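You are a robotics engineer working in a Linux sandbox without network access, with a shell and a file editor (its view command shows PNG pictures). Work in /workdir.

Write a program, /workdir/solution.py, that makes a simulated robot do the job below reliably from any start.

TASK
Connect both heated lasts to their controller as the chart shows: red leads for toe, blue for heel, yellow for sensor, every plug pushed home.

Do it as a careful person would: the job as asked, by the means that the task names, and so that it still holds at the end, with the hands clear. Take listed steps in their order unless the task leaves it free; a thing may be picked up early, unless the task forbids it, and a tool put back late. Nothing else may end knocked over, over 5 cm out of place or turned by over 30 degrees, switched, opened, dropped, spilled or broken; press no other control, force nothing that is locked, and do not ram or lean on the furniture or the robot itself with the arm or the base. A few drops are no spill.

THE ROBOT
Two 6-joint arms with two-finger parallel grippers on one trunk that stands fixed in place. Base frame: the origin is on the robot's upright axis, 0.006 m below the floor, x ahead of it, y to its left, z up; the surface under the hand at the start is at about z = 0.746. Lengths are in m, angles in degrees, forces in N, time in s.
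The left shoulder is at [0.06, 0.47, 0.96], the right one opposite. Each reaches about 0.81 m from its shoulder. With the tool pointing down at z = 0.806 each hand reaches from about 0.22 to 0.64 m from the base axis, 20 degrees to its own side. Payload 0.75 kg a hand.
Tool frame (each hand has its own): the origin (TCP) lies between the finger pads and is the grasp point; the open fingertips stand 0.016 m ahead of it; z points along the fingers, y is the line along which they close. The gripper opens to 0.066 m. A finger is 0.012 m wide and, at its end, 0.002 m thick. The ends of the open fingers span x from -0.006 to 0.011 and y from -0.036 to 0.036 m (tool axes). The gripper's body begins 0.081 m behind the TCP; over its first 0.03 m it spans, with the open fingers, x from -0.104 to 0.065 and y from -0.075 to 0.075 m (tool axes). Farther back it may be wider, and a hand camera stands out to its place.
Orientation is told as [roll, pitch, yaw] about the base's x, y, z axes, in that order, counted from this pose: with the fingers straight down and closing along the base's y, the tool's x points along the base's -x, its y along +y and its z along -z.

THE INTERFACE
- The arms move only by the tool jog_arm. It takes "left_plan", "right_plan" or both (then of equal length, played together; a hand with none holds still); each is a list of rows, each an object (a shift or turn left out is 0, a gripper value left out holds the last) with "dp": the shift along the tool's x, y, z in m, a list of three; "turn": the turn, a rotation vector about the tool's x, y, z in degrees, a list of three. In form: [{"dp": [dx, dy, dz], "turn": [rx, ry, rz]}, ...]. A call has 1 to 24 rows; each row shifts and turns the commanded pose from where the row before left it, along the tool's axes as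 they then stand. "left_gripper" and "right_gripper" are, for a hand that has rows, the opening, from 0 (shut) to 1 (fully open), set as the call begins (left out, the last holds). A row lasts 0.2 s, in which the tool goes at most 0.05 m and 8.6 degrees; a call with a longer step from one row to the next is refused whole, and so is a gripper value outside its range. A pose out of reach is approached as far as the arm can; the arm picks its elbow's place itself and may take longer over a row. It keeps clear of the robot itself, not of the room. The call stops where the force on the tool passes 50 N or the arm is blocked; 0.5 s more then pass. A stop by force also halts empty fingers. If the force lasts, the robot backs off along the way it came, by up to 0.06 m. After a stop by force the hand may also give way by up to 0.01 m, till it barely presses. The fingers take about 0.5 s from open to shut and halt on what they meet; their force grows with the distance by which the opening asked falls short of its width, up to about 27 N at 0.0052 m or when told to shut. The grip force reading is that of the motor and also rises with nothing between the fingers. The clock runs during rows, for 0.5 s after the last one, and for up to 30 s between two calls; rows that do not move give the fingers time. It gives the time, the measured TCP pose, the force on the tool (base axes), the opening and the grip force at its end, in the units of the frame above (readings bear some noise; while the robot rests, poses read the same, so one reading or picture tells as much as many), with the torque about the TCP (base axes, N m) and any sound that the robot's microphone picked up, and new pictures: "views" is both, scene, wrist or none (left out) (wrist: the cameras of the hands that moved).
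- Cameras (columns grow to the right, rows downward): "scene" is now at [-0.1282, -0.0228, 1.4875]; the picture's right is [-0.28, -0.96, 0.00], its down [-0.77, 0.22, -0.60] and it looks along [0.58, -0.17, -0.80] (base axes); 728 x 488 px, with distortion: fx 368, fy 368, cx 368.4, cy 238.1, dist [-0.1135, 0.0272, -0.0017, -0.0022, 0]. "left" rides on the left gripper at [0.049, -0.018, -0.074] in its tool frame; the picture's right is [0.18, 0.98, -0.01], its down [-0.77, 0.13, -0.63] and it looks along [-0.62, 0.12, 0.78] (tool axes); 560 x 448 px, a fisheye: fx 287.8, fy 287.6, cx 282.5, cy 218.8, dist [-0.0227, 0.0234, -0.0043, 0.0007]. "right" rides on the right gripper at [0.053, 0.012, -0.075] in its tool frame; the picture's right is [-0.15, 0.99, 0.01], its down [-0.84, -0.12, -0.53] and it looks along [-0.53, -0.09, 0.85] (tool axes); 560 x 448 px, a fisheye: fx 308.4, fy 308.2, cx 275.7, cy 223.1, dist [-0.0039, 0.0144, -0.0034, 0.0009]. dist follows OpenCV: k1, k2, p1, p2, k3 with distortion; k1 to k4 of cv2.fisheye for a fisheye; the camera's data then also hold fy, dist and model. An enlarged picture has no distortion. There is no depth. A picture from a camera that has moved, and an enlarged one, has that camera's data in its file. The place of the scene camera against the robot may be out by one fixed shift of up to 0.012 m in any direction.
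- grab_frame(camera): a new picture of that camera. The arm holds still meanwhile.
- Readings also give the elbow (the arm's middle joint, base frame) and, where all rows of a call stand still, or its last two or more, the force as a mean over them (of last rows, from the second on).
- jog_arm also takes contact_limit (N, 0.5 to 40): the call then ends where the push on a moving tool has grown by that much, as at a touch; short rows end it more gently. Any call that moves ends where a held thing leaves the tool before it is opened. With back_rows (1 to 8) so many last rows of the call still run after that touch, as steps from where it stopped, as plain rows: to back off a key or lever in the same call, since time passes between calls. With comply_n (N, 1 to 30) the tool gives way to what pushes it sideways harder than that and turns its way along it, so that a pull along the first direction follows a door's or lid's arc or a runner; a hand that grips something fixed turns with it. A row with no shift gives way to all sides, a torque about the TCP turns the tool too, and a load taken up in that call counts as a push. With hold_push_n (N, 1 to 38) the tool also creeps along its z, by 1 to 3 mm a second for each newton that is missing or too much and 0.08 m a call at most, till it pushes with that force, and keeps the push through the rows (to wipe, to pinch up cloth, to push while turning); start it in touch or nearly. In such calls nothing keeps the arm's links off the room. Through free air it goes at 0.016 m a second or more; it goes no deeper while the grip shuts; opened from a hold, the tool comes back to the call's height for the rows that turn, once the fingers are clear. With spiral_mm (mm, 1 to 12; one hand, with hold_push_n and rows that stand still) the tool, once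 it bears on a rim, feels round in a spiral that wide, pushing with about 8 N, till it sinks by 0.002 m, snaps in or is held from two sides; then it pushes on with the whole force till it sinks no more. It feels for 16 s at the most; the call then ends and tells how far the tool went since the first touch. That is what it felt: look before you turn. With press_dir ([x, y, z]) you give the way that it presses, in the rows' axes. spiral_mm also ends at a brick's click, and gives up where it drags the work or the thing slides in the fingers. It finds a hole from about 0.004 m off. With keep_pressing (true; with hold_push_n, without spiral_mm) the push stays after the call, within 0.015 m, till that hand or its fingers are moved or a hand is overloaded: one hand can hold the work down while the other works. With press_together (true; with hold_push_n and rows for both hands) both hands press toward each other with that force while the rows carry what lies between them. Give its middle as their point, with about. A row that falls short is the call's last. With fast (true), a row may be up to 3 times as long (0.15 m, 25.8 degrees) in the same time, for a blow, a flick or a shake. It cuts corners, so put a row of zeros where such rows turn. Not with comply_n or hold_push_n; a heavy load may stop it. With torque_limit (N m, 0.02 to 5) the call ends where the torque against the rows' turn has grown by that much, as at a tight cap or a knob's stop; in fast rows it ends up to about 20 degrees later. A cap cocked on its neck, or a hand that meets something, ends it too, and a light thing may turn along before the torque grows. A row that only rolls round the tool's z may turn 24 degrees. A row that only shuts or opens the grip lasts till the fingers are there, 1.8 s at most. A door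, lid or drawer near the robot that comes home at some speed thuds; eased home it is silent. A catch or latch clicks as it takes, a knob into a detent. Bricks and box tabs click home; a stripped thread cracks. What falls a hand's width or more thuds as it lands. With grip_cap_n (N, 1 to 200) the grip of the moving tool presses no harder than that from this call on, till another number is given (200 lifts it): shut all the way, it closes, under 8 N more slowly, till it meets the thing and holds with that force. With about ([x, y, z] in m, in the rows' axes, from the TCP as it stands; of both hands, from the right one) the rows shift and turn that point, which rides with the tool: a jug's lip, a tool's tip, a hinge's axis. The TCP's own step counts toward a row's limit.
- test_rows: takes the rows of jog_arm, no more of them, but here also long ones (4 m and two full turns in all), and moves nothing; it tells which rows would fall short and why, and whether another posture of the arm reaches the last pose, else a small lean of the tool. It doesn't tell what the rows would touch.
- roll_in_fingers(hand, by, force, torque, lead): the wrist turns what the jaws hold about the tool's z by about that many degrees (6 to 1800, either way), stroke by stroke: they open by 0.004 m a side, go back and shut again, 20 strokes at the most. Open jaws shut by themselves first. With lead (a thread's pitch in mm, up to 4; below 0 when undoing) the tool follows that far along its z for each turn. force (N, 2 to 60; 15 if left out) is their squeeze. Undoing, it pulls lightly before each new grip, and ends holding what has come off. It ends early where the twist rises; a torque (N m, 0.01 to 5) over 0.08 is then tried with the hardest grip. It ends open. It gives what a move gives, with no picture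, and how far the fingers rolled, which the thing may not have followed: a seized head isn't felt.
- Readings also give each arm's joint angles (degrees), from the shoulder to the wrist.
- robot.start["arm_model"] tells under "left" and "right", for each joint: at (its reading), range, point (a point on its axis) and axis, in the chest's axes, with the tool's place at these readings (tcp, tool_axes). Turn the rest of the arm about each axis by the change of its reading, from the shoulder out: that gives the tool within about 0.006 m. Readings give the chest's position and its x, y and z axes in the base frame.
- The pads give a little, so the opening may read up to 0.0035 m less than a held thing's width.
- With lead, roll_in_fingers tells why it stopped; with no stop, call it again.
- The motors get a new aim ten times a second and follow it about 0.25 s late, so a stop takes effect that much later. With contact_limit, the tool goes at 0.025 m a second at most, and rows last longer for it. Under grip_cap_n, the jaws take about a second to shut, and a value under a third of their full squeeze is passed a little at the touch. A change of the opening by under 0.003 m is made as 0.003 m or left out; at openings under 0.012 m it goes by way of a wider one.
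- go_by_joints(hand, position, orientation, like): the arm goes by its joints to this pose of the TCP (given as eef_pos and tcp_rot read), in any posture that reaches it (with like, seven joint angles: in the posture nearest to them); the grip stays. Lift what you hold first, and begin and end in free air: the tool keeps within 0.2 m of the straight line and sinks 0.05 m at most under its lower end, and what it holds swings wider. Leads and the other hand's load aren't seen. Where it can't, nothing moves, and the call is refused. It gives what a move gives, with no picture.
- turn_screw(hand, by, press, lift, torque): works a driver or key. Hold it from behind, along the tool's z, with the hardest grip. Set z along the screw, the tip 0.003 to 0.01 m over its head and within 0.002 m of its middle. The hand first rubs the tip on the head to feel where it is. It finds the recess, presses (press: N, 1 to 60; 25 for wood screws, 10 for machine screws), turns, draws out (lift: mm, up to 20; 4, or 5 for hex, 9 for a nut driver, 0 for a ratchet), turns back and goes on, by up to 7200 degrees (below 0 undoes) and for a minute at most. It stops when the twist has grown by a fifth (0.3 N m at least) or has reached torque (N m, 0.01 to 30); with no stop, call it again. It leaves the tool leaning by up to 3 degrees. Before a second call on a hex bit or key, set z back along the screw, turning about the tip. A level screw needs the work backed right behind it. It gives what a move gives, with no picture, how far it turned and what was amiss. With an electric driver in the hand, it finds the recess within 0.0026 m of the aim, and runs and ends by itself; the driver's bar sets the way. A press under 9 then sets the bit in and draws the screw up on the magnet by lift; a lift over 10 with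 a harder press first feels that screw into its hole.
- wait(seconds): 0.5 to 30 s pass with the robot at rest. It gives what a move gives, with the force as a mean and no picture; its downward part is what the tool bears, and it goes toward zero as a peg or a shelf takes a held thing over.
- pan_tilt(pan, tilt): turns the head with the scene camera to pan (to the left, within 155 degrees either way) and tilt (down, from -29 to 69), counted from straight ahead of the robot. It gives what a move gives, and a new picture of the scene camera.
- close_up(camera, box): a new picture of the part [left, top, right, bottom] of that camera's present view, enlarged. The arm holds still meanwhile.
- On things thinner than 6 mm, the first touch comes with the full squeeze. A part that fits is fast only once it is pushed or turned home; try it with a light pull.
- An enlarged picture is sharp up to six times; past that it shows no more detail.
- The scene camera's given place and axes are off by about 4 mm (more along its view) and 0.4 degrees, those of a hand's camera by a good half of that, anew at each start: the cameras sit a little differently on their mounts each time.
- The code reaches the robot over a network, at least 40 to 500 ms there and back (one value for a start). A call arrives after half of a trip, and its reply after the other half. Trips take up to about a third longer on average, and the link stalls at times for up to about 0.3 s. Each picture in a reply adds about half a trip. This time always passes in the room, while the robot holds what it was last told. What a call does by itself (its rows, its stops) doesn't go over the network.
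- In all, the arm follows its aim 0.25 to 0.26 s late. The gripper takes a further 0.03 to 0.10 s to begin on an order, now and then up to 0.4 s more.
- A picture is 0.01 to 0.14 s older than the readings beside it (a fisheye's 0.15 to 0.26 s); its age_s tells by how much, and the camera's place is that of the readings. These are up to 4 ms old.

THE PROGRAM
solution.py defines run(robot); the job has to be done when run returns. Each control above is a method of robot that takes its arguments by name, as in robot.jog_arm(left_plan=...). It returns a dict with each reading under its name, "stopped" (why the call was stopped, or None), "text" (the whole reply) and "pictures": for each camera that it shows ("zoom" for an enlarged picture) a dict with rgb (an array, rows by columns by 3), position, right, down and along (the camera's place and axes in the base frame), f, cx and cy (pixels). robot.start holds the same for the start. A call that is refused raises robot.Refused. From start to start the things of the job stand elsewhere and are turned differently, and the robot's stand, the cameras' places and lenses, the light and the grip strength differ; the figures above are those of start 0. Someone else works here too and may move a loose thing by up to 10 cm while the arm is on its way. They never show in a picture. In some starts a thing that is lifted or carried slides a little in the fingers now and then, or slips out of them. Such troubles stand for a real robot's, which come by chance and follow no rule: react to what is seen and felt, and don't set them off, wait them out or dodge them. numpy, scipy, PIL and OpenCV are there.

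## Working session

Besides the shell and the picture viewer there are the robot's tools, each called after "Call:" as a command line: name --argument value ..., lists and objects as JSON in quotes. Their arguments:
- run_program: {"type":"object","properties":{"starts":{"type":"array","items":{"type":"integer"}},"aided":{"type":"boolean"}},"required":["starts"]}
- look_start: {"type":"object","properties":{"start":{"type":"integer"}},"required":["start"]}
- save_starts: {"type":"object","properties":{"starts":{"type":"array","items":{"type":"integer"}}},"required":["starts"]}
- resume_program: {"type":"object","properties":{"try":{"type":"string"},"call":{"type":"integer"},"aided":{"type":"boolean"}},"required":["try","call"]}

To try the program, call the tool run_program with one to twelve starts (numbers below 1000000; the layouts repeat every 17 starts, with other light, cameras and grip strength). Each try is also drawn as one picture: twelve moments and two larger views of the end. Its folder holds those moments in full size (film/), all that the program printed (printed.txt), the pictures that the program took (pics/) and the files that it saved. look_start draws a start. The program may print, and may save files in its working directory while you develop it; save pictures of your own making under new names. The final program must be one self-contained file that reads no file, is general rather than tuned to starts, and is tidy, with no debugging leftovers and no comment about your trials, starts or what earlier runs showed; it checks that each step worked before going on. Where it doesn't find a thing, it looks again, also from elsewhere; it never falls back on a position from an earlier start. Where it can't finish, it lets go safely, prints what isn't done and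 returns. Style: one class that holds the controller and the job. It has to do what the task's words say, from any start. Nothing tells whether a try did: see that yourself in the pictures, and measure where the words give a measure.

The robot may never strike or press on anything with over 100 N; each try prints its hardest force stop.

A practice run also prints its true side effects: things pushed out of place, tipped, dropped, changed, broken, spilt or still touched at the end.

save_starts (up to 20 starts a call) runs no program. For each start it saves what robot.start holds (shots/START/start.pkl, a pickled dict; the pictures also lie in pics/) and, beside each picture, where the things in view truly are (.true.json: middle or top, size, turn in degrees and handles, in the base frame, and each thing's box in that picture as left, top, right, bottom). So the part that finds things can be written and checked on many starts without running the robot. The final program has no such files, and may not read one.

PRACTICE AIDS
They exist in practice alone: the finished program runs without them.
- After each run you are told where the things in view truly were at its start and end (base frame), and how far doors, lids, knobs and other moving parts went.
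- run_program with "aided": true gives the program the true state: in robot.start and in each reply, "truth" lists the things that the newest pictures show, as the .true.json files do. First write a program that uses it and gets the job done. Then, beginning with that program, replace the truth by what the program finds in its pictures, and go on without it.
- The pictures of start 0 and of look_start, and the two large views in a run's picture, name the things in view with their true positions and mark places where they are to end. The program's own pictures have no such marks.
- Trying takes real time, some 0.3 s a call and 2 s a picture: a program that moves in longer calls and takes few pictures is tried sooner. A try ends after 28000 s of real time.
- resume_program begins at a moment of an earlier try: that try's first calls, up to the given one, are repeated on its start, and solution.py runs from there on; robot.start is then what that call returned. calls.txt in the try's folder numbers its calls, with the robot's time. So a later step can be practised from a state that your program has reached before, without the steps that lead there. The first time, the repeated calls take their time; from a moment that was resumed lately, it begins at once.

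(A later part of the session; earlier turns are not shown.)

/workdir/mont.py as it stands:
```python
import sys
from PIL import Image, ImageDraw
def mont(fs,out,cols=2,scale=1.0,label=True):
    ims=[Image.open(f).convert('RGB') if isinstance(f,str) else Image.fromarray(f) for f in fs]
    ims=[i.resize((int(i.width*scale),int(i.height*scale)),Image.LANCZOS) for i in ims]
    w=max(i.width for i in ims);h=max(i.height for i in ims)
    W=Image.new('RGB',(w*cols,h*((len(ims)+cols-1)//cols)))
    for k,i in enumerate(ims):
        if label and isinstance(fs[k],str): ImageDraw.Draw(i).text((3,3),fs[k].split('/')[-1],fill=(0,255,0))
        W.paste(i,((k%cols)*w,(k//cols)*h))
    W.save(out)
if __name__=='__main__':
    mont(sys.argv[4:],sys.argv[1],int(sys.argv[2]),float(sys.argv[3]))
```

Call:
run_program --starts '[340,341,342,343,344,345,346,347,348,349,350,351]'

```text
start 340: the program ran to its end; ended at 854 s after 459 calls; force stops 0; side effects: none; picture: runs/049_start340/film.png
truly, at the start (base frame, m): red lead middle [0.378, 0.097, 0.749]; red plug middle [0.361, 0.269, 0.753], turned -61.0 degrees; red plug middle [0.323, -0.059, 0.753], turned -116.0 degrees; blue lead middle [0.534, 0.135, 0.749]; blue plug middle [0.522, 0.311, 0.753], turned -75.0 degrees; blue plug middle [0.55, -0.04, 0.753], turned -105.0 degrees; yellow lead middle [0.497, 0.045, 0.749]; yellow plug middle [0.498, 0.216, 0.753], turned -67.0 degrees; yellow plug middle [0.428, -0.116, 0.753], turned -152.0 degrees; red lead middle [0.434, -0.397, 0.749]; red plug middle [0.459, -0.235, 0.754], turned -117.0 degrees; red plug middle [0.486, -0.556, 0.753], turned -70.0 degrees; blue lead middle [0.459, -0.307, 0.749]; blue plug middle [0.349, -0.173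, 0.753], turned -29.0 degrees; blue plug middle [0.561, -0.451, 0.753], turned -64.0 degrees; yellow lead middle [0.344, -0.413, 0.749]
truly, at the end (base frame, m): red lead middle [0.453, 0.082, 0.778]; red plug middle [0.528, 0.184, 0.791], turned 31.0 degrees; red plug middle [0.545, -0.005, 0.791], turned 99.0 degrees; blue lead middle [0.458, 0.035, 0.774]; blue plug middle [0.531, 0.136, 0.79], turned 22.0 degrees; blue plug middle [0.549, -0.053, 0.79], turned -111.0 degrees; yellow lead middle [0.461, -0.013, 0.776]; yellow plug middle [0.538, 0.089, 0.791], turned 52.0 degrees; yellow plug middle [0.554, -0.101, 0.791], turned -130.0 degrees; red lead middle [0.488, -0.254, 0.768]; red plug middle [0.557, -0.149, 0.791], turned 46.0 degrees; red plug middle [0.572, -0.338, 0.791], turned -87.0 degrees; blue lead middle [0.49, -0.291, 0.767]; blue plug middle [0.561, -0.197, 0.791], turned 50.0 degrees; blue plug middle [0.576, -0.386, 0.79], turned -90.0 degrees; yellow lead middle [0.49, -0.342, 0.773]
All twelve plugs are home.

start 341: the program ran to its end; ended at 1028 s after 451 calls; force stops 1, the hardest at 50 N; side effects: none; picture: runs/049_start341/film.png
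truly, at the start (base frame, m): red lead middle [0.288, 0.092, 0.749]; red plug middle [0.335, 0.246, 0.751], turned -91.0 degrees; red plug middle [0.334, -0.067, 0.751], turned -95.0 degrees; blue lead middle [0.296, 0.101, 0.748]; blue plug middle [0.219, 0.257, 0.751], turned -61.0 degrees; blue plug middle [0.355, -0.062, 0.751], turned -128.0 degrees; yellow lead middle [0.458, 0.197, 0.748]; yellow plug middle [0.411, 0.367, 0.751], turned -93.0 degrees; yellow plug middle [0.483, 0.03, 0.751], turned -68.0 degrees; red lead middle [0.447, -0.225, 0.748]; red plug middle [0.456, -0.052, 0.751], turned -75.0 degrees; red plug middle [0.441, -0.399, 0.751], turned -119.0 degrees; blue lead middle [0.493, -0.303, 0.748]; blue plug middle [0.494, -0.135, 0.751], turned -64.0 degrees; blue plug middle [0.564, -0.453, 0.751], turned -86.0 degrees; yellow lead middle [0.371, -0.343, 0.748]
truly, at the end (base frame, m): red lead middle [0.409, 0.151, 0.772]; red plug middle [0.469, 0.263, 0.786], turned 109.0 degrees; red plug middle [0.507, 0.069, 0.786], turned 144.0 degrees; blue lead middle [0.418, 0.106, 0.774]; blue plug middle [0.478, 0.219, 0.786], turned -52.0 degrees; blue plug middle [0.517, 0.026, 0.786], turned -83.0 degrees; yellow lead middle [0.428, 0.063, 0.769]; yellow plug middle [0.488, 0.176, 0.786], turned 40.0 degrees; yellow plug middle [0.528, -0.017, 0.786], turned -117.0 degrees; red lead middle [0.475, -0.174, 0.771]; red plug middle [0.534, -0.062, 0.786], turned 42.0 degrees; red plug middle [0.572, -0.256, 0.786], turned -131.0 degrees; blue lead middle [0.484, -0.218, 0.77]; blue plug middle [0.543, -0.106, 0.785], turned -79.0 degrees; blue plug middle [0.58, -0.299, 0.786], turned -81.0 degrees; yellow lead middle [0.491, -0.262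, 0.774]
All twelve plugs are home.

start 342: the program ran to its end; ended at 848 s after 447 calls; force stops 0; side effects: none; picture: runs/049_start342/film.png
truly, at the start (base frame, m): red lead middle [0.375, 0.129, 0.753]; red plug middle [0.418, 0.297, 0.756], turned -76.0 degrees; red plug middle [0.295, -0.024, 0.756], turned -129.0 degrees; blue lead middle [0.355, 0.102, 0.752]; blue plug middle [0.361, 0.277, 0.756], turned -90.0 degrees; blue plug middle [0.338, -0.07, 0.756], turned -150.0 degrees; yellow lead middle [0.493, 0.026, 0.752]; yellow plug middle [0.471, 0.203, 0.756], turned -54.0 degrees; yellow plug middle [0.511, -0.15, 0.756], turned -133.0 degrees; red lead middle [0.376, -0.237, 0.752]; red plug middle [0.393, -0.064, 0.756], turned -73.0 degrees; red plug middle [0.322, -0.401, 0.756], turned -158.0 degrees; blue lead middle [0.384, -0.366, 0.752]; blue plug middle [0.441, -0.2, 0.756], turned -93.0 degrees; blue plug middle [0.329, -0.532, 0.756], turned -125.0 degrees; yellow lead middle [0.265, -0.322, 0.752]
truly, at the end (base frame, m): red lead middle [0.493, 0.089, 0.773]; red plug middle [0.586, 0.16, 0.791], turned -17.0 degrees; red plug middle [0.547, -0.03, 0.791], turned 88.0 degrees; blue lead middle [0.477, 0.036, 0.778]; blue plug middle [0.577, 0.113, 0.792], turned -27.0 degrees; blue plug middle [0.538, -0.075, 0.792], turned 78.0 degrees; yellow lead middle [0.469, -0.01, 0.773]; yellow plug middle [0.57, 0.067, 0.792], turned -62.0 degrees; yellow plug middle [0.53, -0.121, 0.792], turned -172.0 degrees; red lead middle [0.418, -0.245, 0.777]; red plug middle [0.518, -0.167, 0.792], turned 35.0 degrees; red plug middle [0.478, -0.355, 0.792], turned 130.0 degrees; blue lead middle [0.408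, -0.291, 0.775]; blue plug middle [0.507, -0.213, 0.792], turned 40.0 degrees; blue plug middle [0.468, -0.401, 0.792], turned 99.0 degrees; yellow lead middle [0.398, -0.334, 0.78]
All twelve plugs are home.

start 343: the program ran to its end; ended at 769 s after 415 calls; force stops 0; side effects: none; picture: runs/049_start343/film.png
truly, at the start (base frame, m): red lead middle [0.355, 0.1, 0.749]; red plug middle [0.403, 0.252, 0.752], turned -174.0 degrees; red plug middle [0.333, -0.063, 0.752], turned 4.0 degrees; blue lead middle [0.21, 0.142, 0.748]; blue plug middle [0.206, 0.312, 0.752], turned -97.0 degrees; blue plug middle [0.256, -0.022, 0.752], turned -110.0 degrees; yellow lead middle [0.386, 0.171, 0.749]; yellow plug middle [0.3, 0.32, 0.752], turned -129.0 degrees; yellow plug middle [0.39, 0.011, 0.752], turned -46.0 degrees; red lead middle [0.476, -0.358, 0.748]; red plug middle [0.479, -0.189, 0.752], turned -110.0 degrees; red plug middle [0.532, -0.515, 0.752], turned -95.0 degrees; blue lead middle [0.401, -0.253, 0.748]; blue plug middle [0.435, -0.099, 0.752], turned -92.0 degrees; blue plug middle [0.466, -0.405, 0.752], turned -79.0 degrees; yellow lead middle [0.383, -0.347, 0.748]
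truly, at the end (base frame, m): red lead middle [0.36, 0.145, 0.771]; red plug middle [0.42, 0.254, 0.787], turned 36.0 degrees; red plug middle [0.45, 0.06, 0.787], turned -168.0 degrees; blue lead middle [0.361, 0.103, 0.773]; blue plug middle [0.426, 0.21, 0.787], turned 112.0 degrees; blue plug middle [0.456, 0.015, 0.787], turned -126.0 degrees; yellow lead middle [0.373, 0.066, 0.769]; yellow plug middle [0.436, 0.165, 0.787], turned -18.0 degrees; yellow plug middle [0.465, -0.029, 0.787], turned -82.0 degrees; red lead middle [0.409, -0.189, 0.768]; red plug middle [0.469, -0.074, 0.787], turned -81.0 degrees; red plug middle [0.497, -0.269, 0.787], turned -118.0 degrees; blue lead middle [0.413, -0.22, 0.765]; blue plug middle [0.476, -0.119, 0.787], turned 24.0 degrees; blue plug middle [0.502, -0.314, 0.787], turned -84.0 degrees; yellow lead middle [0.42, -0.268, 0.769]
All twelve plugs are home.

start 344: the program ran to its end; ended at 904 s after 427 calls; force stops 0; side effects: none; picture: runs/049_start344/film.png
truly, at the start (base frame, m): red lead middle [0.36, 0.077, 0.734]; red plug middle [0.458, 0.201, 0.738], turned -102.0 degrees; red plug middle [0.375, -0.082, 0.738], turned -135.0 degrees; blue lead middle [0.48, 0.102, 0.734]; blue plug middle [0.547, 0.263, 0.738], turned -121.0 degrees; blue plug middle [0.436, -0.067, 0.738], turned -107.0 degrees; yellow lead middle [0.579, 0.012, 0.734]; yellow plug middle [0.577, 0.175, 0.738], turned -89.0 degrees; yellow plug middle [0.516, -0.152, 0.738], turned -38.0 degrees; red lead middle [0.407, -0.396, 0.734]; red plug middle [0.519, -0.302, 0.738], turned -134.0 degrees; red plug middle [0.401, -0.557, 0.738], turned -105.0 degrees; blue lead middle [0.355, -0.357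, 0.736]; blue plug middle [0.486, -0.253, 0.738], turned -171.0 degrees; blue plug middle [0.298, -0.511, 0.738], turned -164.0 degrees; yellow lead middle [0.353, -0.409, 0.734]
truly, at the end (base frame, m): red lead middle [0.526, 0.034, 0.764]; red plug middle [0.626, 0.111, 0.776], turned -45.0 degrees; red plug middle [0.591, -0.075, 0.776], turned -101.0 degrees; blue lead middle [0.518, -0.014, 0.762]; blue plug middle [0.618, 0.064, 0.776], turned -34.0 degrees; blue plug middle [0.582, -0.122, 0.776], turned -104.0 degrees; yellow lead middle [0.509, -0.062, 0.76]; yellow plug middle [0.611, 0.017, 0.776], turned 79.0 degrees; yellow plug middle [0.575, -0.17, 0.776], turned 177.0 degrees; red lead middle [0.464, -0.293, 0.759]; red plug middle [0.563, -0.216, 0.775], turned -17.0 degrees; red plug middle [0.526, -0.403, 0.776], turned 162.0 degrees; blue lead middle [0.456, -0.342, 0.757]; blue plug middle [0.554, -0.264, 0.775], turned 5.0 degrees; blue plug middle [0.518, -0.45, 0.776], turned 142.0 degrees; yellow lead middle [0.446, -0.386, 0.76]
All twelve plugs are home.

start 345: the program ran to its end; ended at 1131 s after 533 calls; force stops 0; side effects: none; picture: runs/049_start345/film.png
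truly, at the start (base frame, m): red lead middle [0.439, 0.081, 0.74]; red plug middle [0.466, 0.251, 0.742], turned -166.0 degrees; red plug middle [0.439, -0.092, 0.742], turned -8.0 degrees; blue lead middle [0.394, 0.212, 0.74]; blue plug middle [0.256, 0.309, 0.742], turned -165.0 degrees; blue plug middle [0.482, 0.067, 0.742], turned -71.0 degrees; yellow lead middle [0.506, 0.08, 0.738]; yellow plug middle [0.495, 0.255, 0.742], turned -9.0 degrees; yellow plug middle [0.523, -0.086, 0.742], turned -137.0 degrees; red lead middle [0.539, -0.294, 0.738]; red plug middle [0.524, -0.121, 0.742], turned -56.0 degrees; red plug middle [0.571, -0.465, 0.742], turned 133.0 degrees; blue lead middle [0.408, -0.223, 0.738]; blue plug middle [0.341, -0.062, 0.742], turned -24.0 degrees; blue plug middle [0.496, -0.372, 0.742], turned -53.0 degrees; yellow lead middle [0.493, -0.293, 0.739]
truly, at the end (base frame, m): red lead middle [0.44, 0.122, 0.793]; red plug middle [0.495, 0.226, 0.778], turned 177.0 degrees; red plug middle [0.527, 0.032, 0.777], turned -135.0 degrees; blue lead middle [0.457, 0.069, 0.786]; blue plug middle [0.502, 0.182, 0.778], turned -128.0 degrees; blue plug middle [0.535, -0.012, 0.777], turned 100.0 degrees; yellow lead middle [0.502, 0.054, 0.767]; yellow plug middle [0.511, 0.137, 0.777], turned -167.0 degrees; yellow plug middle [0.544, -0.056, 0.777], turned -80.0 degrees; red lead middle [0.485, -0.21, 0.762]; red plug middle [0.55, -0.102, 0.777], turned 34.0 degrees; red plug middle [0.58, -0.295, 0.777], turned -82.0 degrees; blue lead middle [0.494, -0.253, 0.76]; blue plug middle [0.557, -0.146, 0.777], turned 3.0 degrees; blue plug middle [0.588, -0.34, 0.777], turned -82.0 degrees; yellow lead middle [0.501, -0.297, 0.763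]
All twelve plugs are home.

start 346: the program ran to its end; ended at 2799 s after 1229 calls; force stops 5, the hardest at 82 N; side effects: none; picture: runs/049_start346/film.png
truly, at the start (base frame, m): red lead middle [0.424, 0.158, 0.743]; red plug middle [0.375, 0.32, 0.744], turned -146.0 degrees; red plug middle [0.381, 0.012, 0.745], turned -136.0 degrees; blue lead middle [0.428, 0.153, 0.741]; blue plug middle [0.466, 0.321, 0.744], turned -75.0 degrees; blue plug middle [0.4, -0.018, 0.744], turned -149.0 degrees; yellow lead middle [0.482, 0.097, 0.741]; yellow plug middle [0.473, 0.271, 0.744], turned 120.0 degrees; yellow plug middle [0.479, -0.079, 0.744], turned -125.0 degrees; red lead middle [0.363, -0.237, 0.741]; red plug middle [0.412, -0.073, 0.744], turned -82.0 degrees; red plug middle [0.373, -0.406, 0.744], turned -65.0 degrees; blue lead middle [0.444, -0.329, 0.741]; blue plug middle [0.444, -0.158, 0.744], turned -36.0 degrees; blue plug middle [0.421, -0.502, 0.744], turned -171.0 degrees; yellow lead middle [0.33, -0.356, 0.741]
truly, at the end (base frame, m): red lead middle [0.456, 0.131, 0.769]; red plug middle [0.553, 0.21, 0.78], turned -50.0 degrees; red plug middle [0.519, 0.019, 0.78], turned 146.0 degrees; blue lead middle [0.449, 0.083, 0.763]; blue plug middle [0.545, 0.165, 0.78], turned -16.0 degrees; blue plug middle [0.51, -0.026, 0.78], turned 150.0 degrees; yellow lead middle [0.446, 0.043, 0.764]; yellow plug middle [0.539, 0.119, 0.78], turned -2.0 degrees; yellow plug middle [0.504, -0.072, 0.78], turned 80.0 degrees; red lead middle [0.438, -0.223, 0.785]; red plug middle [0.457, -0.308, 0.779], turned -62.0 degrees; red plug middle [0.494, -0.117, 0.781], turned 80.0 degrees; blue lead middle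 [0.424, -0.261, 0.784]; blue plug middle [0.485, -0.162, 0.781], turned 78.0 degrees; blue plug middle [0.447, -0.353, 0.782], turned -138.0 degrees; yellow lead middle [0.443, -0.33, 0.781]
All twelve plugs are home.

start 347: the program ran to its end; ended at 1280 s after 583 calls; force stops 0; side effects: none; picture: runs/049_start347/film.png
truly, at the start (base frame, m): red lead middle [0.23, 0.239, 0.742]; red plug middle [0.247, 0.408, 0.746], turned -79.0 degrees; red plug middle [0.19, 0.071, 0.746], turned -146.0 degrees; blue lead middle [0.417, 0.368, 0.743]; blue plug middle [0.405, 0.526, 0.746], turned -13.0 degrees; blue plug middle [0.376, 0.206, 0.746], turned -121.0 degrees; yellow lead middle [0.401, 0.233, 0.742]; yellow plug middle [0.357, 0.402, 0.746], turned -14.0 degrees; yellow plug middle [0.398, 0.059, 0.746], turned -110.0 degrees; red lead middle [0.371, -0.07, 0.743]; red plug middle [0.33, 0.097, 0.746], turned -111.0 degrees; red plug middle [0.412, -0.231, 0.746], turned -100.0 degrees; blue lead middle [0.308, -0.072, 0.742]; blue plug middle [0.265, 0.097, 0.746], turned -57.0 degrees; blue plug middle [0.354, -0.24, 0.746], turned -94.0 degrees; yellow lead middle [0.297, -0.186, 0.742]
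truly, at the end (base frame, m): red lead middle [0.357, 0.28, 0.765]; red plug middle [0.431, 0.384, 0.78], turned 23.0 degrees; red plug middle [0.44, 0.186, 0.78], turned -156.0 degrees; blue lead middle [0.364, 0.245, 0.773]; blue plug middle [0.432, 0.34, 0.78], turned -87.0 degrees; blue plug middle [0.441, 0.142, 0.78], turned 6.0 degrees; yellow lead middle [0.363, 0.202, 0.763]; yellow plug middle [0.436, 0.295, 0.781], turned 1.0 degrees; yellow plug middle [0.444, 0.098, 0.781], turned -100.0 degrees; red lead middle [0.37, -0.051, 0.763]; red plug middle [0.445, 0.053, 0.781], turned 14.0 degrees; red plug middle [0.452, -0.145, 0.781], turned 72.0 degrees; blue lead middle [0.371, -0.094, 0.767]; blue plug middle [0.447, 0.009, 0.781], turned 35.0 degrees; blue plug middle [0.455, -0.189, 0.781], turned -169.0 degrees; yellow lead middle [0.372, -0.138, 0.769]
All twelve plugs are home.

start 348: the program ran to its end; ended at 854 s after 430 calls; force stops 0; side effects: none; picture: runs/049_start348/film.png
truly, at the start (base frame, m): red lead middle [0.289, 0.282, 0.736]; red plug middle [0.292, 0.453, 0.74], turned -109.0 degrees; red plug middle [0.291, 0.113, 0.74], turned -82.0 degrees; blue lead middle [0.348, 0.194, 0.738]; blue plug middle [0.356, 0.355, 0.74], turned -126.0 degrees; blue plug middle [0.433, 0.05, 0.74], turned 112.0 degrees; yellow lead middle [0.349, 0.269, 0.736]; yellow plug middle [0.399, 0.439, 0.74], turned -53.0 degrees; yellow plug middle [0.331, 0.094, 0.74], turned -108.0 degrees; red lead middle [0.305, -0.18, 0.736]; red plug middle [0.257, -0.031, 0.74], turned -14.0 degrees; red plug middle [0.255, -0.332, 0.74], turned -172.0 degrees; blue lead middle [0.447, -0.211, 0.736]; blue plug middle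 [0.426, -0.038, 0.74], turned -64.0 degrees; blue plug middle [0.457, -0.385, 0.74], turned -145.0 degrees; yellow lead middle [0.38, -0.281, 0.736]
truly, at the end (base frame, m): red lead middle [0.406, 0.218, 0.764]; red plug middle [0.489, 0.312, 0.777], turned 56.0 degrees; red plug middle [0.488, 0.122, 0.777], turned 169.0 degrees; blue lead middle [0.407, 0.168, 0.758]; blue plug middle [0.488, 0.265, 0.777], turned 34.0 degrees; blue plug middle [0.488, 0.074, 0.777], turned -176.0 degrees; yellow lead middle [0.405, 0.122, 0.761]; yellow plug middle [0.491, 0.217, 0.777], turned 55.0 degrees; yellow plug middle [0.49, 0.026, 0.777], turned 177.0 degrees; red lead middle [0.408, -0.125, 0.762]; red plug middle [0.487, -0.022, 0.777], turned 2.0 degrees; red plug middle [0.488, -0.212, 0.777], turned 105.0 degrees; blue lead middle [0.407, -0.171, 0.762]; blue plug middle [0.488, -0.069, 0.777], turned 11.0 degrees; blue plug middle [0.488, -0.26, 0.777], turned 143.0 degrees; yellow lead middle [0.408, -0.203, 0.761]
All twelve plugs are home.

start 349: the program ran to its end; ended at 66 s after 34 calls; force stops 0; side effects: none; picture: runs/049_start349/film.png
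truly, at the start (base frame, m): red lead middle [0.36, 0.229, 0.753]; red plug middle [0.397, 0.391, 0.756], turned 163.0 degrees; red plug middle [0.34, 0.062, 0.757], turned -18.0 degrees; blue lead middle [0.518, 0.16, 0.751]; blue plug middle [0.514, 0.331, 0.754], turned -68.0 degrees; blue plug middle [0.517, -0.014, 0.754], turned -109.0 degrees; yellow lead middle [0.354, 0.18, 0.752]; yellow plug middle [0.344, 0.355, 0.755], turned -72.0 degrees; yellow plug middle [0.342, 0.004, 0.754], turned -91.0 degrees; red lead middle [0.359, -0.261, 0.752]; red plug middle [0.383, -0.091, 0.755], turned -79.0 degrees; red plug middle [0.328, -0.431, 0.754], turned -8.0 degrees; blue lead middle [0.383, -0.212, 0.757]; blue plug middle [0.47, -0.104, 0.755], turned -160.0 degrees; blue plug middle [0.44, -0.339, 0.755], turned -43.0 degrees; yellow lead middle [0.365, -0.3, 0.753]
truly, at the end (base frame, m): red lead middle [0.36, 0.229, 0.753]; red plug middle [0.397, 0.391, 0.756], turned 163.0 degrees; red plug middle [0.34, 0.062, 0.757], turned -18.0 degrees; blue lead middle [0.518, 0.16, 0.751]; blue plug middle [0.514, 0.331, 0.754], turned -68.0 degrees; blue plug middle [0.517, -0.014, 0.754], turned -109.0 degrees; yellow lead middle [0.354, 0.18, 0.752]; yellow plug middle [0.344, 0.355, 0.755], turned -72.0 degrees; yellow plug middle [0.342, 0.004, 0.754], turned -91.0 degrees; red lead middle [0.359, -0.261, 0.752]; red plug middle [0.383, -0.091, 0.755], turned -79.0 degrees; red plug middle [0.328, -0.431, 0.754], turned -8.0 degrees; blue lead middle [0.383, -0.212, 0.757]; blue plug middle [0.47, -0.104, 0.755], turned -160.0 degrees; blue plug middle [0.44, -0.339, 0.755], turned -43.0 degrees; yellow lead middle [0.365, -0.3, 0.753]
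Stopped: the right hand's camera did not find the sockets.
Not done: the red plug for the left last is not in.
Not done: the blue plug for the left last is not in.
Not done: the yellow plug for the left last is not in.
Not done: the red plug for the controller's left side is not in.
Not done: the blue plug for the controller's left side is not in.
Not done: the yellow plug for the controller's left side is not in.
Not done: the red plug for the controller's right side is not in.
Not done: the blue plug for the controller's right side is not in.
Not done: the yellow plug for the controller's right side is not in.
Not done: the red plug for the right last is not in.
Not done: the blue plug for the right last is not in.
Not done: the yellow plug for the right last is not in.

start 350: the program ran to its end; ended at 785 s after 380 calls; force stops 0; side effects: none; picture: runs/049_start350/film.png
truly, at the start (base frame, m): red lead middle [0.31, 0.189, 0.748]; red plug middle [0.249, 0.352, 0.752], turned -35.0 degrees; red plug middle [0.39, 0.033, 0.752], turned -92.0 degrees; blue lead middle [0.333, 0.295, 0.748]; blue plug middle [0.326, 0.468, 0.752], turned -86.0 degrees; blue plug middle [0.362, 0.123, 0.752], turned -77.0 degrees; yellow lead middle [0.42, 0.303, 0.748]; yellow plug middle [0.356, 0.461, 0.752], turned 87.0 degrees; yellow plug middle [0.477, 0.136, 0.752], turned -116.0 degrees; red lead middle [0.496, -0.216, 0.75]; red plug middle [0.521, -0.045, 0.752], turned 78.0 degrees; red plug middle [0.514, -0.389, 0.752], turned -79.0 degrees; blue lead middle [0.496, -0.207, 0.749]; blue plug middle [0.483, -0.038, 0.752], turned -80.0 degrees; blue plug middle [0.557, -0.353, 0.752], turned -32.0 degrees; yellow lead middle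 [0.319, -0.241, 0.748]
truly, at the end (base frame, m): red lead middle [0.413, 0.231, 0.776]; red plug middle [0.483, 0.336, 0.789], turned -82.0 degrees; red plug middle [0.507, 0.147, 0.789], turned 163.0 degrees; blue lead middle [0.419, 0.186, 0.774]; blue plug middle [0.49, 0.289, 0.789], turned 34.0 degrees; blue plug middle [0.513, 0.1, 0.789], turned 113.0 degrees; yellow lead middle [0.427, 0.144, 0.773]; yellow plug middle [0.498, 0.242, 0.789], turned -77.0 degrees; yellow plug middle [0.521, 0.053, 0.789], turned 97.0 degrees; red lead middle [0.461, -0.113, 0.775]; red plug middle [0.524, 0.005, 0.789], turned -82.0 degrees; red plug middle [0.547, -0.185, 0.789], turned -119.0 degrees; blue lead middle [0.462, -0.143, 0.771]; blue plug middle [0.53, -0.042, 0.789], turned 32.0 degrees; blue plug middle [0.552, -0.231, 0.789], turned 164.0 degrees; yellow lead middle [0.466, -0.197, 0.776]
All twelve plugs are home.

start 351: the program ran to its end; ended at 769 s after 390 calls; force stops 0; side effects: none; picture: runs/049_start351/film.png
truly, at the start (base frame, m): red lead middle [0.29, 0.171, 0.741]; red plug middle [0.266, 0.339, 0.745], turned -38.0 degrees; red plug middle [0.234, 0.014, 0.745], turned -126.0 degrees; blue lead middle [0.403, 0.223, 0.742]; blue plug middle [0.409, 0.392, 0.745], turned -89.0 degrees; blue plug middle [0.454, 0.064, 0.745], turned -121.0 degrees; yellow lead middle [0.361, 0.221, 0.741]; yellow plug middle [0.369, 0.398, 0.745], turned -71.0 degrees; yellow plug middle [0.342, 0.044, 0.745], turned -137.0 degrees; red lead middle [0.293, -0.264, 0.741]; red plug middle [0.268, -0.094, 0.745], turned -58.0 degrees; red plug middle [0.272, -0.435, 0.745], turned 177.0 degrees; blue lead middle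 [0.441, -0.297, 0.742]; blue plug middle [0.463, -0.137, 0.746], turned -133.0 degrees; blue plug middle [0.451, -0.47, 0.745], turned -127.0 degrees; yellow lead middle [0.398, -0.179, 0.741]
truly, at the end (base frame, m): red lead middle [0.387, 0.203, 0.769]; red plug middle [0.461, 0.305, 0.782], turned 39.0 degrees; red plug middle [0.477, 0.114, 0.782], turned -177.0 degrees; blue lead middle [0.392, 0.155, 0.765]; blue plug middle [0.465, 0.258, 0.782], turned 77.0 degrees; blue plug middle [0.48, 0.067, 0.782], turned -123.0 degrees; yellow lead middle [0.394, 0.109, 0.767]; yellow plug middle [0.471, 0.211, 0.782], turned 53.0 degrees; yellow plug middle [0.486, 0.02, 0.782], turned 170.0 degrees; red lead middle [0.414, -0.133, 0.768]; red plug middle [0.488, -0.028, 0.782], turned 95.0 degrees; red plug middle [0.503, -0.219, 0.782], turned 143.0 degrees; blue lead middle [0.421, -0.179, 0.764]; blue plug middle [0.492, -0.075, 0.782], turned 36.0 degrees; blue plug middle [0.507, -0.266, 0.782], turned 101.0 degrees; yellow lead middle [0.42, -0.224, 0.767]
All twelve plugs are home.
```

```bash
cd /workdir; ls runs/049_start349 runs/049_start349/pics; cat runs/049_start349/calls.txt | cut -c1-150; sed -n 120,483p vis.py
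```

```text
runs/049_start349:
calls.txt
film
film.png
pics
printed.txt
solution.py

runs/049_start349/pics:
000_left.json
000_left.png
000_right.json
000_right.png
000_scene.json
000_scene.png
003_scene.json
003_scene.png
004_zoom.json
004_zoom.png
005_zoom.json
005_zoom.png
006_zoom.json
006_zoom.png
009_left.json
009_left.png
011_left.json
011_left.png
014_left.json
014_left.png
016_left.json
016_left.png
019_left.json
019_left.png
021_left.json
021_left.png
027_right.json
027_right.png
029_right.json
029_right.png
032_right.json
032_right.png
034_right.json
034_right.png
037_right.json
037_right.png
040_right.json
040_right.png
1 1.9 s go_by_joints
2 3.8 s go_by_joints
3 4.9 s pan_tilt
4 5.0 s close_up
5 5.1 s close_up
6 5.2 s close_up
7 9.9 s jog_arm
8 10.0 s grab_frame
9 13.3 s jog_arm
10 13.4 s grab_frame
11 17.8 s jog_arm
12 17.8 s grab_frame
13 21.2 s jog_arm
14 21.2 s grab_frame
15 26.2 s jog_arm
16 26.3 s grab_frame
17 30.2 s jog_arm
18 30.2 s grab_frame
19 35.2 s jog_arm
20 36.0 s go_by_joints
21 40.3 s jog_arm
22 40.4 s grab_frame
23 43.5 s jog_arm
24 43.5 s grab_frame
25 47.9 s jog_arm
26 47.9 s grab_frame
27 52.9 s jog_arm
28 52.9 s grab_frame
29 56.5 s jog_arm
30 56.5 s grab_frame
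31 59.6 s jog_arm
32 59.7 s grab_frame
33 65.0 s jog_arm
34 65.8 s go_by_joints


def robust_fit(residuals, x, sigma, cut, rounds=4):
    """Gauss-Newton with Tukey weights and a zero-mean prior of width sigma on x."""
    sigma = np.asarray(sigma, float)
    for _ in range(rounds):
        r = residuals(x)
        jac = np.stack([(residuals(x + d) - r) * 1e3 for d in np.diag(sigma * 1e-3)], 1)
        w = np.clip(1 - (r / cut) ** 2, 0, 1) ** 2 / (cut / 3) ** 2
        normal = jac.T @ (jac * w[:, None]) + np.eye(len(x))
        x = x - sigma * np.linalg.solve(normal, jac.T @ (w * r) + x / sigma)
    return x


# ---------------------------------------------------------------- pictures

def camera_pose(pic):
    axes = np.stack([pic["right"], pic["down"], pic["along"]], 1)
    return pose(pic["position"], Rotation.from_matrix(axes).as_matrix())


def lens(pic):
    matrix = np.array([[pic["f"], 0, pic["cx"]], [0, pic.get("fy", pic["f"]), pic["cy"]], [0, 0, 1.0]])
    return matrix, np.asarray(pic.get("dist", np.zeros(5)), float)


def project(pic, points):
    """Pixels of points given in the camera's frame."""
    points = np.asarray(points, float)
    matrix, dist = lens(pic)
    flat = (points[..., :2] / np.maximum(points[..., 2:], 1e-3)).reshape(-1, 2)
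    if pic.get("model") == "fisheye":
        pixels = cv2.fisheye.distortPoints(flat[None], matrix, dist)
    elif dist.any():
        flat = np.c_[np.clip(flat, -1.6, 1.6), np.ones(len(flat))]
        pixels = cv2.projectPoints(flat, np.zeros(3), np.zeros(3), matrix, dist)[0]
    else:
        pixels = flat * np.diag(matrix)[:2] + matrix[:2, 2]
    return pixels.reshape(points.shape[:-1] + (2,))


def rays(pic, pixels):
    """Lines of sight, in the camera's frame, through pixels."""
    undistort = cv2.fisheye.undistortPoints if pic.get("model") == "fisheye" else cv2.undistortPoints
    flat = undistort(np.array(pixels, float).reshape(-1, 1, 2), *lens(pic)).reshape(-1, 2)
    return unit(np.c_[flat, np.ones(len(flat))])


def on_plane(camera, sights, axis, level=0.0):
    """Where lines of sight meet the plane on which one coordinate equals level."""
    ways = sights @ camera[:3, :3].T
    return camera[:3, 3] + ways * ((level - camera[axis, 3]) / ways[..., axis])[..., None]


def sample(image, pixels, outside=0.0):
    return ndimage.map_coordinates(image, [pixels[..., 1], pixels[..., 0]], order=1, cval=outside)


def layers(pic):
    """Maps of how red, blue, yellow and light each pixel is, after balancing the white."""
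    if "layers" not in pic:
        rgb = cv2.GaussianBlur(pic["rgb"].astype(np.float32), (0, 0), 0.8) + 1
        some = rgb[::5, ::5].reshape(-1, 3)
        level = some.min(1)
        white = np.median(some[level >= 0.7 * np.percentile(level, 95)], 0)
        r, g, b = cv2.split(rgb / white)
        top = np.maximum(np.maximum(r, g), b)
        norm = top + 0.08
        pic["layers"] = {"red": (r - 2 * g + np.minimum(b, g)) / norm,
                         "blue": (b - r) / norm,
                         "yellow": (np.minimum(r, g) - b) / norm,
                         "light": top}
    return pic["layers"]


def mask(pic, shapes, margin):
    """A picture that is 1 within a margin of some convex shapes, each given by its pixels."""
    image = np.zeros(pic["rgb"].shape[:2], np.float32)
    for pixels in shapes:
        cv2.fillConvexPoly(image, cv2.convexHull(np.clip(pixels, -5000, 5000).astype(np.int32)), 1)
    return cv2.dilate(image, np.ones((2 * margin + 1,) * 2))


def falling_edges(profiles, least):
    """Per row, where the profile falls most steeply (-1 to 1, the middle preferred) and by how much."""
    count = profiles.shape[1]
    place = np.linspace(-1, 1, count)
    slope = -np.nan_to_num(ndimage.gaussian_filter1d(profiles, 1.0, order=1, axis=1, mode="nearest"))
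    best = np.clip(np.argmax(slope * (1 - 0.5 * place ** 2), 1), 3, count - 4)
    rows = np.arange(len(profiles))
    before, peak, after = (slope[rows, best + k] for k in (-1, 0, 1))
    shift = np.clip(0.5 * (after - before) / np.maximum(2 * peak - before - after, 1e-6), -1, 1)
    fall = np.nan_to_num(profiles[rows, best - 3] - profiles[rows, best + 3])
    return (best + shift) * 2 / (count - 1) - 1, (fall > least) & (peak >= np.maximum(before, after))


def circle(count):
    angles = (np.arange(count) + 0.5) * 2 * np.pi / count
    return np.stack([np.zeros(count), np.cos(angles), np.sin(angles)], 1)


# ---------------------------------------------------------------- sockets
# The panel frame has x into the units' fronts, y to the left along the row of sockets, z up.

def socket_row(scale):
    """The y of the twelve sockets in the panel frame, from left to right."""
    pitch = PITCH * scale
    last = UNIT_SPACING - 0.587 * pitch
    middles = np.array([last, 1.5 * pitch, -1.5 * pitch, -last])
    return (middles[:, None] + pitch * np.array([1, 0, -1])).ravel()


def seek_rings(pic, camera, row, scale, reach, hidden=None):
    """Shifts the camera along the panel to where the picture shows the rings best."""
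    cell = 0.001
    margin = reach + 0.02
    near = np.flatnonzero(np.abs(row - camera[1, 3]) < 0.1 + abs(camera[0, 3]))
    span = np.arange(-margin, margin + cell / 2, cell)
    ys, zs = np.meshgrid(span, span)
    radius = np.hypot(*np.mgrid[-18:19, -18:19]) * cell / scale
    ring = ((radius > RING_INNER + 0.0005) & (radius < RING_OUTER - 0.0005)).astype(np.float32)
    core = (radius < RING_INNER - 0.0005).astype(np.float32)
    halo = ((radius > RING_OUTER + 0.001) & (radius < RING_OUTER + 0.005)).astype(np.float32)
    kernel = ring / ring.sum() - 0.6 * core / core.sum() - 0.6 * halo / halo.sum()
    score = np.zeros_like(ys)
    for k in near:
        pixels = project(pic, apply(inverse(camera), np.stack([0 * ys, ys + row[k], zs], -1)))
        patch = np.clip(sample(layers(pic)[COLOURS[k % 3]], pixels), 0, 0.45)
        if hidden is not None:
            patch *= 1 - sample(hidden, pixels)
        score += np.maximum(cv2.filter2D(patch, -1, kernel), 0) ** 2
    score[np.hypot(ys, zs) > reach] = 0
    best = np.argmax(score)
    return pose([0, -ys.flat[best], -zs.flat[best]]) @ camera


def fit_rings(pic, camera, row, scale, pivot, sigma, widths=(0.004, 0.003, 0.002), hidden=None):
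    """Refines the camera's pose in the panel frame on the rings' edges.

    Gives the pose and, for each ring, the share of its edges that agree with it.
    """
    spokes = circle(32)
    index = np.repeat(np.arange(len(row)), 2 * len(spokes))
    way = np.tile(np.r_[spokes, -spokes], (len(row), 1))
    radius = np.tile(np.repeat([RING_OUTER, -RING_INNER], len(spokes)), len(row)) * scale
    centre = np.outer(row[index], [0, 1, 0])
    around, back = pose(pivot), pose(-np.asarray(pivot)) @ camera
    x = np.zeros(7)
    share = np.zeros(len(row))
    for width in widths:
        now = around @ twist(x) @ back
        steps = radius[:, None] + np.linspace(-width, width, 25)
        pixels = project(pic, apply(inverse(now), centre[:, None] + way[:, None] * steps[..., None]))
        profiles = np.empty(steps.shape)
        for k, colour in enumerate(COLOURS):
            profiles[index % 3 == k] = sample(layers(pic)[colour], pixels[index % 3 == k], np.nan)
        light = sample(layers(pic)["light"], pixels) + 0.08
        place, found = falling_edges(profiles * light / light.max(1, keepdims=True), 0.06)
        edges = apply(inverse(now), centre + way * (radius + place * width)[:, None])
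        if hidden is not None:
            found &= sample(hidden, project(pic, edges)) < 0.5
        if found.sum() < 8:
            return camera, np.zeros(len(row))

        def residuals(x):
            hits = on_plane(around @ twist(x) @ back, edges[found], 0)
            return np.linalg.norm(hits - centre[found], axis=1) - np.abs(radius[found] + x[6])

        x = robust_fit(residuals, x, np.r_[sigma, 0.0001], width * 1.2, 2)
        x = robust_fit(residuals, x, np.r_[sigma, 0.0001], width * 0.4, 3)
        good = np.abs(residuals(x)) < 0.0005
        share = np.bincount(index[found][good], minlength=len(row)) / (2 * len(spokes))
    return around @ twist(x) @ back, share


def ring_marks(pic):
    """The colour number and pixel of each coloured ring with a dark middle."""
    marks = []
    for k, colour in enumerate(COLOURS):
        layer = layers(pic)[colour]
        for level in (0.2, 0.3, 0.4, 0.5):
            outlines, tree = cv2.findContours((layer > level).astype(np.uint8), cv2.RETR_CCOMP, cv2.CHAIN_APPROX_NONE)
            for hole, links in zip(outlines, tree[0] if outlines else ()):
                if links[3] < 0 or len(hole) < 12:
                    continue
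                inner, outer = cv2.fitEllipse(hole), cv2.fitEllipse(outlines[links[3]])
                middle = np.array(outer[0])
                if (np.linalg.norm(middle - inner[0]) < 0.08 * outer[1][1]
                        and sample(layer, middle[None]) < level - 0.12
                        and 1.15 < outer[1][1] / max(inner[1][1], 1) < 2.6 and outer[1][0] > 0.4 * outer[1][1]
                        and all(np.linalg.norm(middle - other) > 4 for _, other in marks)):
                    marks.append((k, middle))
    return marks


def match_rings(pic, camera, row, pivot):
    """Moves the camera's pose in the panel frame so that the rings in its picture fall on their sockets."""
    marks = ring_marks(pic)
    if not marks:
        return None
    sights = rays(pic, [pixel for _, pixel in marks])
    sockets = np.outer(row, [0, 1, 0])
    gaps = np.linalg.norm(on_plane(camera, sights, 0)[:, None] - sockets, axis=2)
    gaps[np.array([k for k, _ in marks])[:, None] != np.arange(12) % 3] = np.inf
    near = (gaps.min(1) < 0.06) & (sights @ camera[0, :3] > 0.4)
    if near.sum() < 2:
        return None
    sights, sockets = sights[near], sockets[gaps.argmin(1)[near]]

    def moved(x):
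        return pose(pivot) @ twist(x) @ pose(-np.asarray(pivot)) @ camera

    x = np.zeros(6)
    for cut in (0.1, 0.03, 0.01, 0.004):
        x = robust_fit(lambda x: (on_plane(moved(x), sights, 0) - sockets)[:, 1:].ravel(),
                       x, np.array([1, 3, 3, 10, 2, 4]) * max(cut, 0.01), cut, 2)
    return moved(x)


def fit_panel(eye, colours, sights, height):
    """The panel's pose and scale from lines of sight to rings, and which sockets were among them."""
    def meet(level):
        return (eye + sights * ((level - eye[2]) / sights[:, 2])[:, None])[:, :2]

    def sockets(x):
        return x[:2] + np.outer(socket_row(1 + x[4]), [-np.sin(x[3]), np.cos(x[3])])

    def pairs(x, limit):
        gaps = np.linalg.norm(meet(height + x[2])[:, None] - sockets(x), axis=2)
        return np.nonzero((gaps < limit) & (colours[:, None] == np.arange(12) % 3))

    spots, best, most = meet(height), None, 0
    for i in np.flatnonzero(colours == 0):
        for j in np.flatnonzero(colours > 0):
            step = (spots[i] - spots[j]) / colours[j]
            scale = np.linalg.norm(step) / PITCH
            if abs(scale - 1) > 0.15 or step[1] < abs(step[0]):
                continue
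            for red in socket_row(scale)[::3]:
                x = np.r_[spots[i] - unit(step) * red, 0, np.arctan2(-step[0], step[1]), scale - 1]
                for limit in (0.025, 0.012, 0.004):
                    seen, which = pairs(x, limit)
                    x = robust_fit(lambda x: (meet(height + x[2])[seen] - sockets(x)[which]).ravel(),
                                   x, [3, 3, 0.03, 1, 0.05], 1.5 * limit, 2)
                which = set(pairs(x, 0.003)[1])
                if len(which) > most:
                    best, most = (pose([x[0], x[1], height + x[2]], turn(2, x[3])), 1 + x[4], which), len(which)
            if most == 12:
                return best
    return best


# ---------------------------------------------------------------- plugs
# A plug's frame has its origin in the middle of the body and x toward the pin.

def plug_outlines(pic, plug, scale):
    """Outlines of the body and the boot, each as model points and pixels; plug is in the camera's frame."""
    signs = np.array([[a, b, c] for a in (-1, 1) for b in (-1, 1) for c in (-1, 1)])
    corners = signs * (BODY - BODY_ROUND) * scale
    sight = unit(corners - inverse(plug)[:3, 3])
    side = unit(np.cross(sight, plug[0, :3]))
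    ring = circle(20)
    rounds = ring[None, :, 1:2] * side[:, None] + ring[None, :, 2:] * np.cross(sight, side)[:, None]
    body = (corners[:, None] + rounds * BODY_ROUND * scale).reshape(-1, 3)
    boot = np.r_[ring * BOOT_WIDE - [BODY[0], 0, 0], ring * BOOT_NARROW - [BODY[0] + BOOT_LENGTH, 0, 0]] * scale
    outlines = []
    for points in (body, boot):
        pixels = np.clip(project(pic, apply(plug, points)), -5000, 5000).astype(np.float32)
        hull = cv2.convexHull(pixels, returnPoints=False)[:, 0]
        outlines.append((points[hull], pixels[hull]))
    return outlines


def spread(points, pixels, count):
    """Evenly spaced model points along an outline, with their outward directions in the picture."""
    points, pixels = np.r_[points, points[:1]], np.r_[pixels, pixels[:1]]
    sides = np.diff(pixels, axis=0)
    ends = np.r_[0, np.cumsum(np.linalg.norm(sides, axis=1))]
    places = (np.arange(count) + 0.5) * ends[-1] / count
    along = unit(sides[np.clip(np.searchsorted(ends, places) - 1, 0, len(sides) - 1)])
    return np.stack([np.interp(places, ends, c) for c in points.T], 1), np.c_[along[:, 1], -along[:, 0]]


def depth_inside(outline, pixels):
    return np.array([cv2.pointPolygonTest(outline, (float(u), float(v)), True) for u, v in pixels])


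def fit_plug(pic, colour, plug, scale, sigma, hidden=None):
    """Refines a plug's pose in the camera's frame on its outline; also gives the share that agrees."""
    tint = np.maximum(layers(pic)[colour], 0)
    blackness = -tint - np.minimum(layers(pic)["light"], 0.7)
    x, share = np.zeros(6), 0.0
    for width in (0.004, 0.003, 0.002, 0.0015):
        now = plug @ twist(x)
        per_metre = pic["f"] / max(np.linalg.norm(now[:3, 3]), 0.03)
        body, boot = plug_outlines(pic, now, scale)
        from_behind = inverse(now)[0, 3] < -BODY[0] * scale
        points, normals, targets, tried = [], [], [], 0
        for part, other, image, count, covered in ((body, boot, tint, 56, from_behind),
                                                   (boot, body, blackness, 28, not from_behind)):
            model, out = spread(*part, count)
            pixels = project(pic, apply(now, model))
            shown = depth_inside(other[1], pixels) < (-0.0003 * per_metre if covered else np.inf)
            if hidden is not None and part is body:
                shown &= sample(hidden, pixels) < 0.5
            steps = np.linspace(-width, width, 25) * per_metre
            place, found = falling_edges(sample(image, pixels[:, None] + out[:, None] * steps[:, None], np.nan), 0.07)
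            found &= shown
            tried += shown.sum()
            points.append(model[found])
            normals.append(out[found])
            targets.append((pixels + out * (place * width * per_metre)[:, None])[found])
        points, normals, targets = (np.concatenate(v) for v in (points, normals, targets))
        if len(points) < 10:
            return now, 0.0

        def residuals(x):
            return ((project(pic, apply(plug @ twist(x), points)) - targets) * normals).sum(1) / per_metre

        x = robust_fit(residuals, x, sigma, width * 1.3, 2)
        x = robust_fit(residuals, x, sigma, width * 0.5, 2)
        share = (np.abs(residuals(x)) < max(0.0004, 0.8 / per_metre)).sum() / tried
    return plug @ twist(x), share


def seek_plug(pic, colour, plug, scale, reach, sizes=(0.93, 1.0, 1.08)):
    """Moves a plug's pose (camera frame) by up to reach to where the picture shows that shape best."""
    distance = np.linalg.norm(plug[:3, 3])
    shrink = min(1.0, 1200 * distance / pic["f"])
    per_metre = shrink * pic["f"] / distance
    tint, light = (cv2.resize(layers(pic)[name], None, fx=shrink, fy=shrink, interpolation=cv2.INTER_AREA)
                   for name in (colour, "light"))
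    tint = np.clip((tint - 0.15) / 0.25, 0, 1)
    dark = np.clip((0.6 - light) / 0.25, 0, 1) * (1 - tint)
    middle = project(pic, plug[:3, 3])
    rows, columns = np.indices(tint.shape)
    away = np.hypot(columns - middle[0] * shrink, rows - middle[1] * shrink) / (reach * per_metre)
    half = int(0.032 * per_metre)
    best = (-np.inf, plug)
    for size in sizes:
        body, boot = (cv2.fillConvexPoly(np.zeros((2 * half + 1,) * 2, np.float32),
                                         np.round((pixels - middle) * shrink * size + half).astype(np.int32), 1)
                      for _, pixels in plug_outlines(pic, plug, scale))
        both = np.maximum(body, boot)
        body, boot = (both - boot, boot) if inverse(plug)[0, 3] < 0 else (body, both - body)
        halo = cv2.dilate(both, np.ones((7, 7))) - both
        score = (cv2.filter2D(tint, -1, body / body.sum() - 0.7 * halo / halo.sum(), borderType=cv2.BORDER_CONSTANT)
                 + 0.4 * cv2.filter2D(dark, -1, boot / max(boot.sum(), 1), borderType=cv2.BORDER_CONSTANT))
        score = np.where(away < 1, score - 0.1 * away ** 2, -np.inf)
        k = np.argmax(score)
        if score.flat[k] > best[0]:
            sight = rays(pic, (np.array([columns.flat[k], rows.flat[k]]) + 0.5) / shrink - 0.5)[0]
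            best = (score.flat[k], pose(sight * distance / size, plug[:3, :3]))
    return best[1]


def standoff(pic, colour, plug, scale):
    """How far a plug stands back along its axis from that pose (camera frame); None if there is no plug."""
    back = np.arange(-0.024, 0.016, 0.00025)
    line = np.outer(back + (BODY[0] + BOOT_LENGTH) * scale, [-1, 0, 0]) + [0, 0, CABLE_RADIUS]
    pixels = project(pic, apply(plug, line))
    tint = sample(layers(pic)[colour], pixels)
    rise = ndimage.gaussian_filter1d(tint * sample(layers(pic)["light"], pixels), 4, order=1)
    return back[np.argmax(rise * (back > -0.005))] if np.median(tint[back < -0.012]) > 0.15 else None
```

```bash
cd /workdir; python mont.py /tmp/m.png 3 0.8 runs/049_start349/pics/0{27,29,32,34,37,40}_right.png runs/049_start349/pics/0{09,11,14}_left.png
```

```text
(no output)
```

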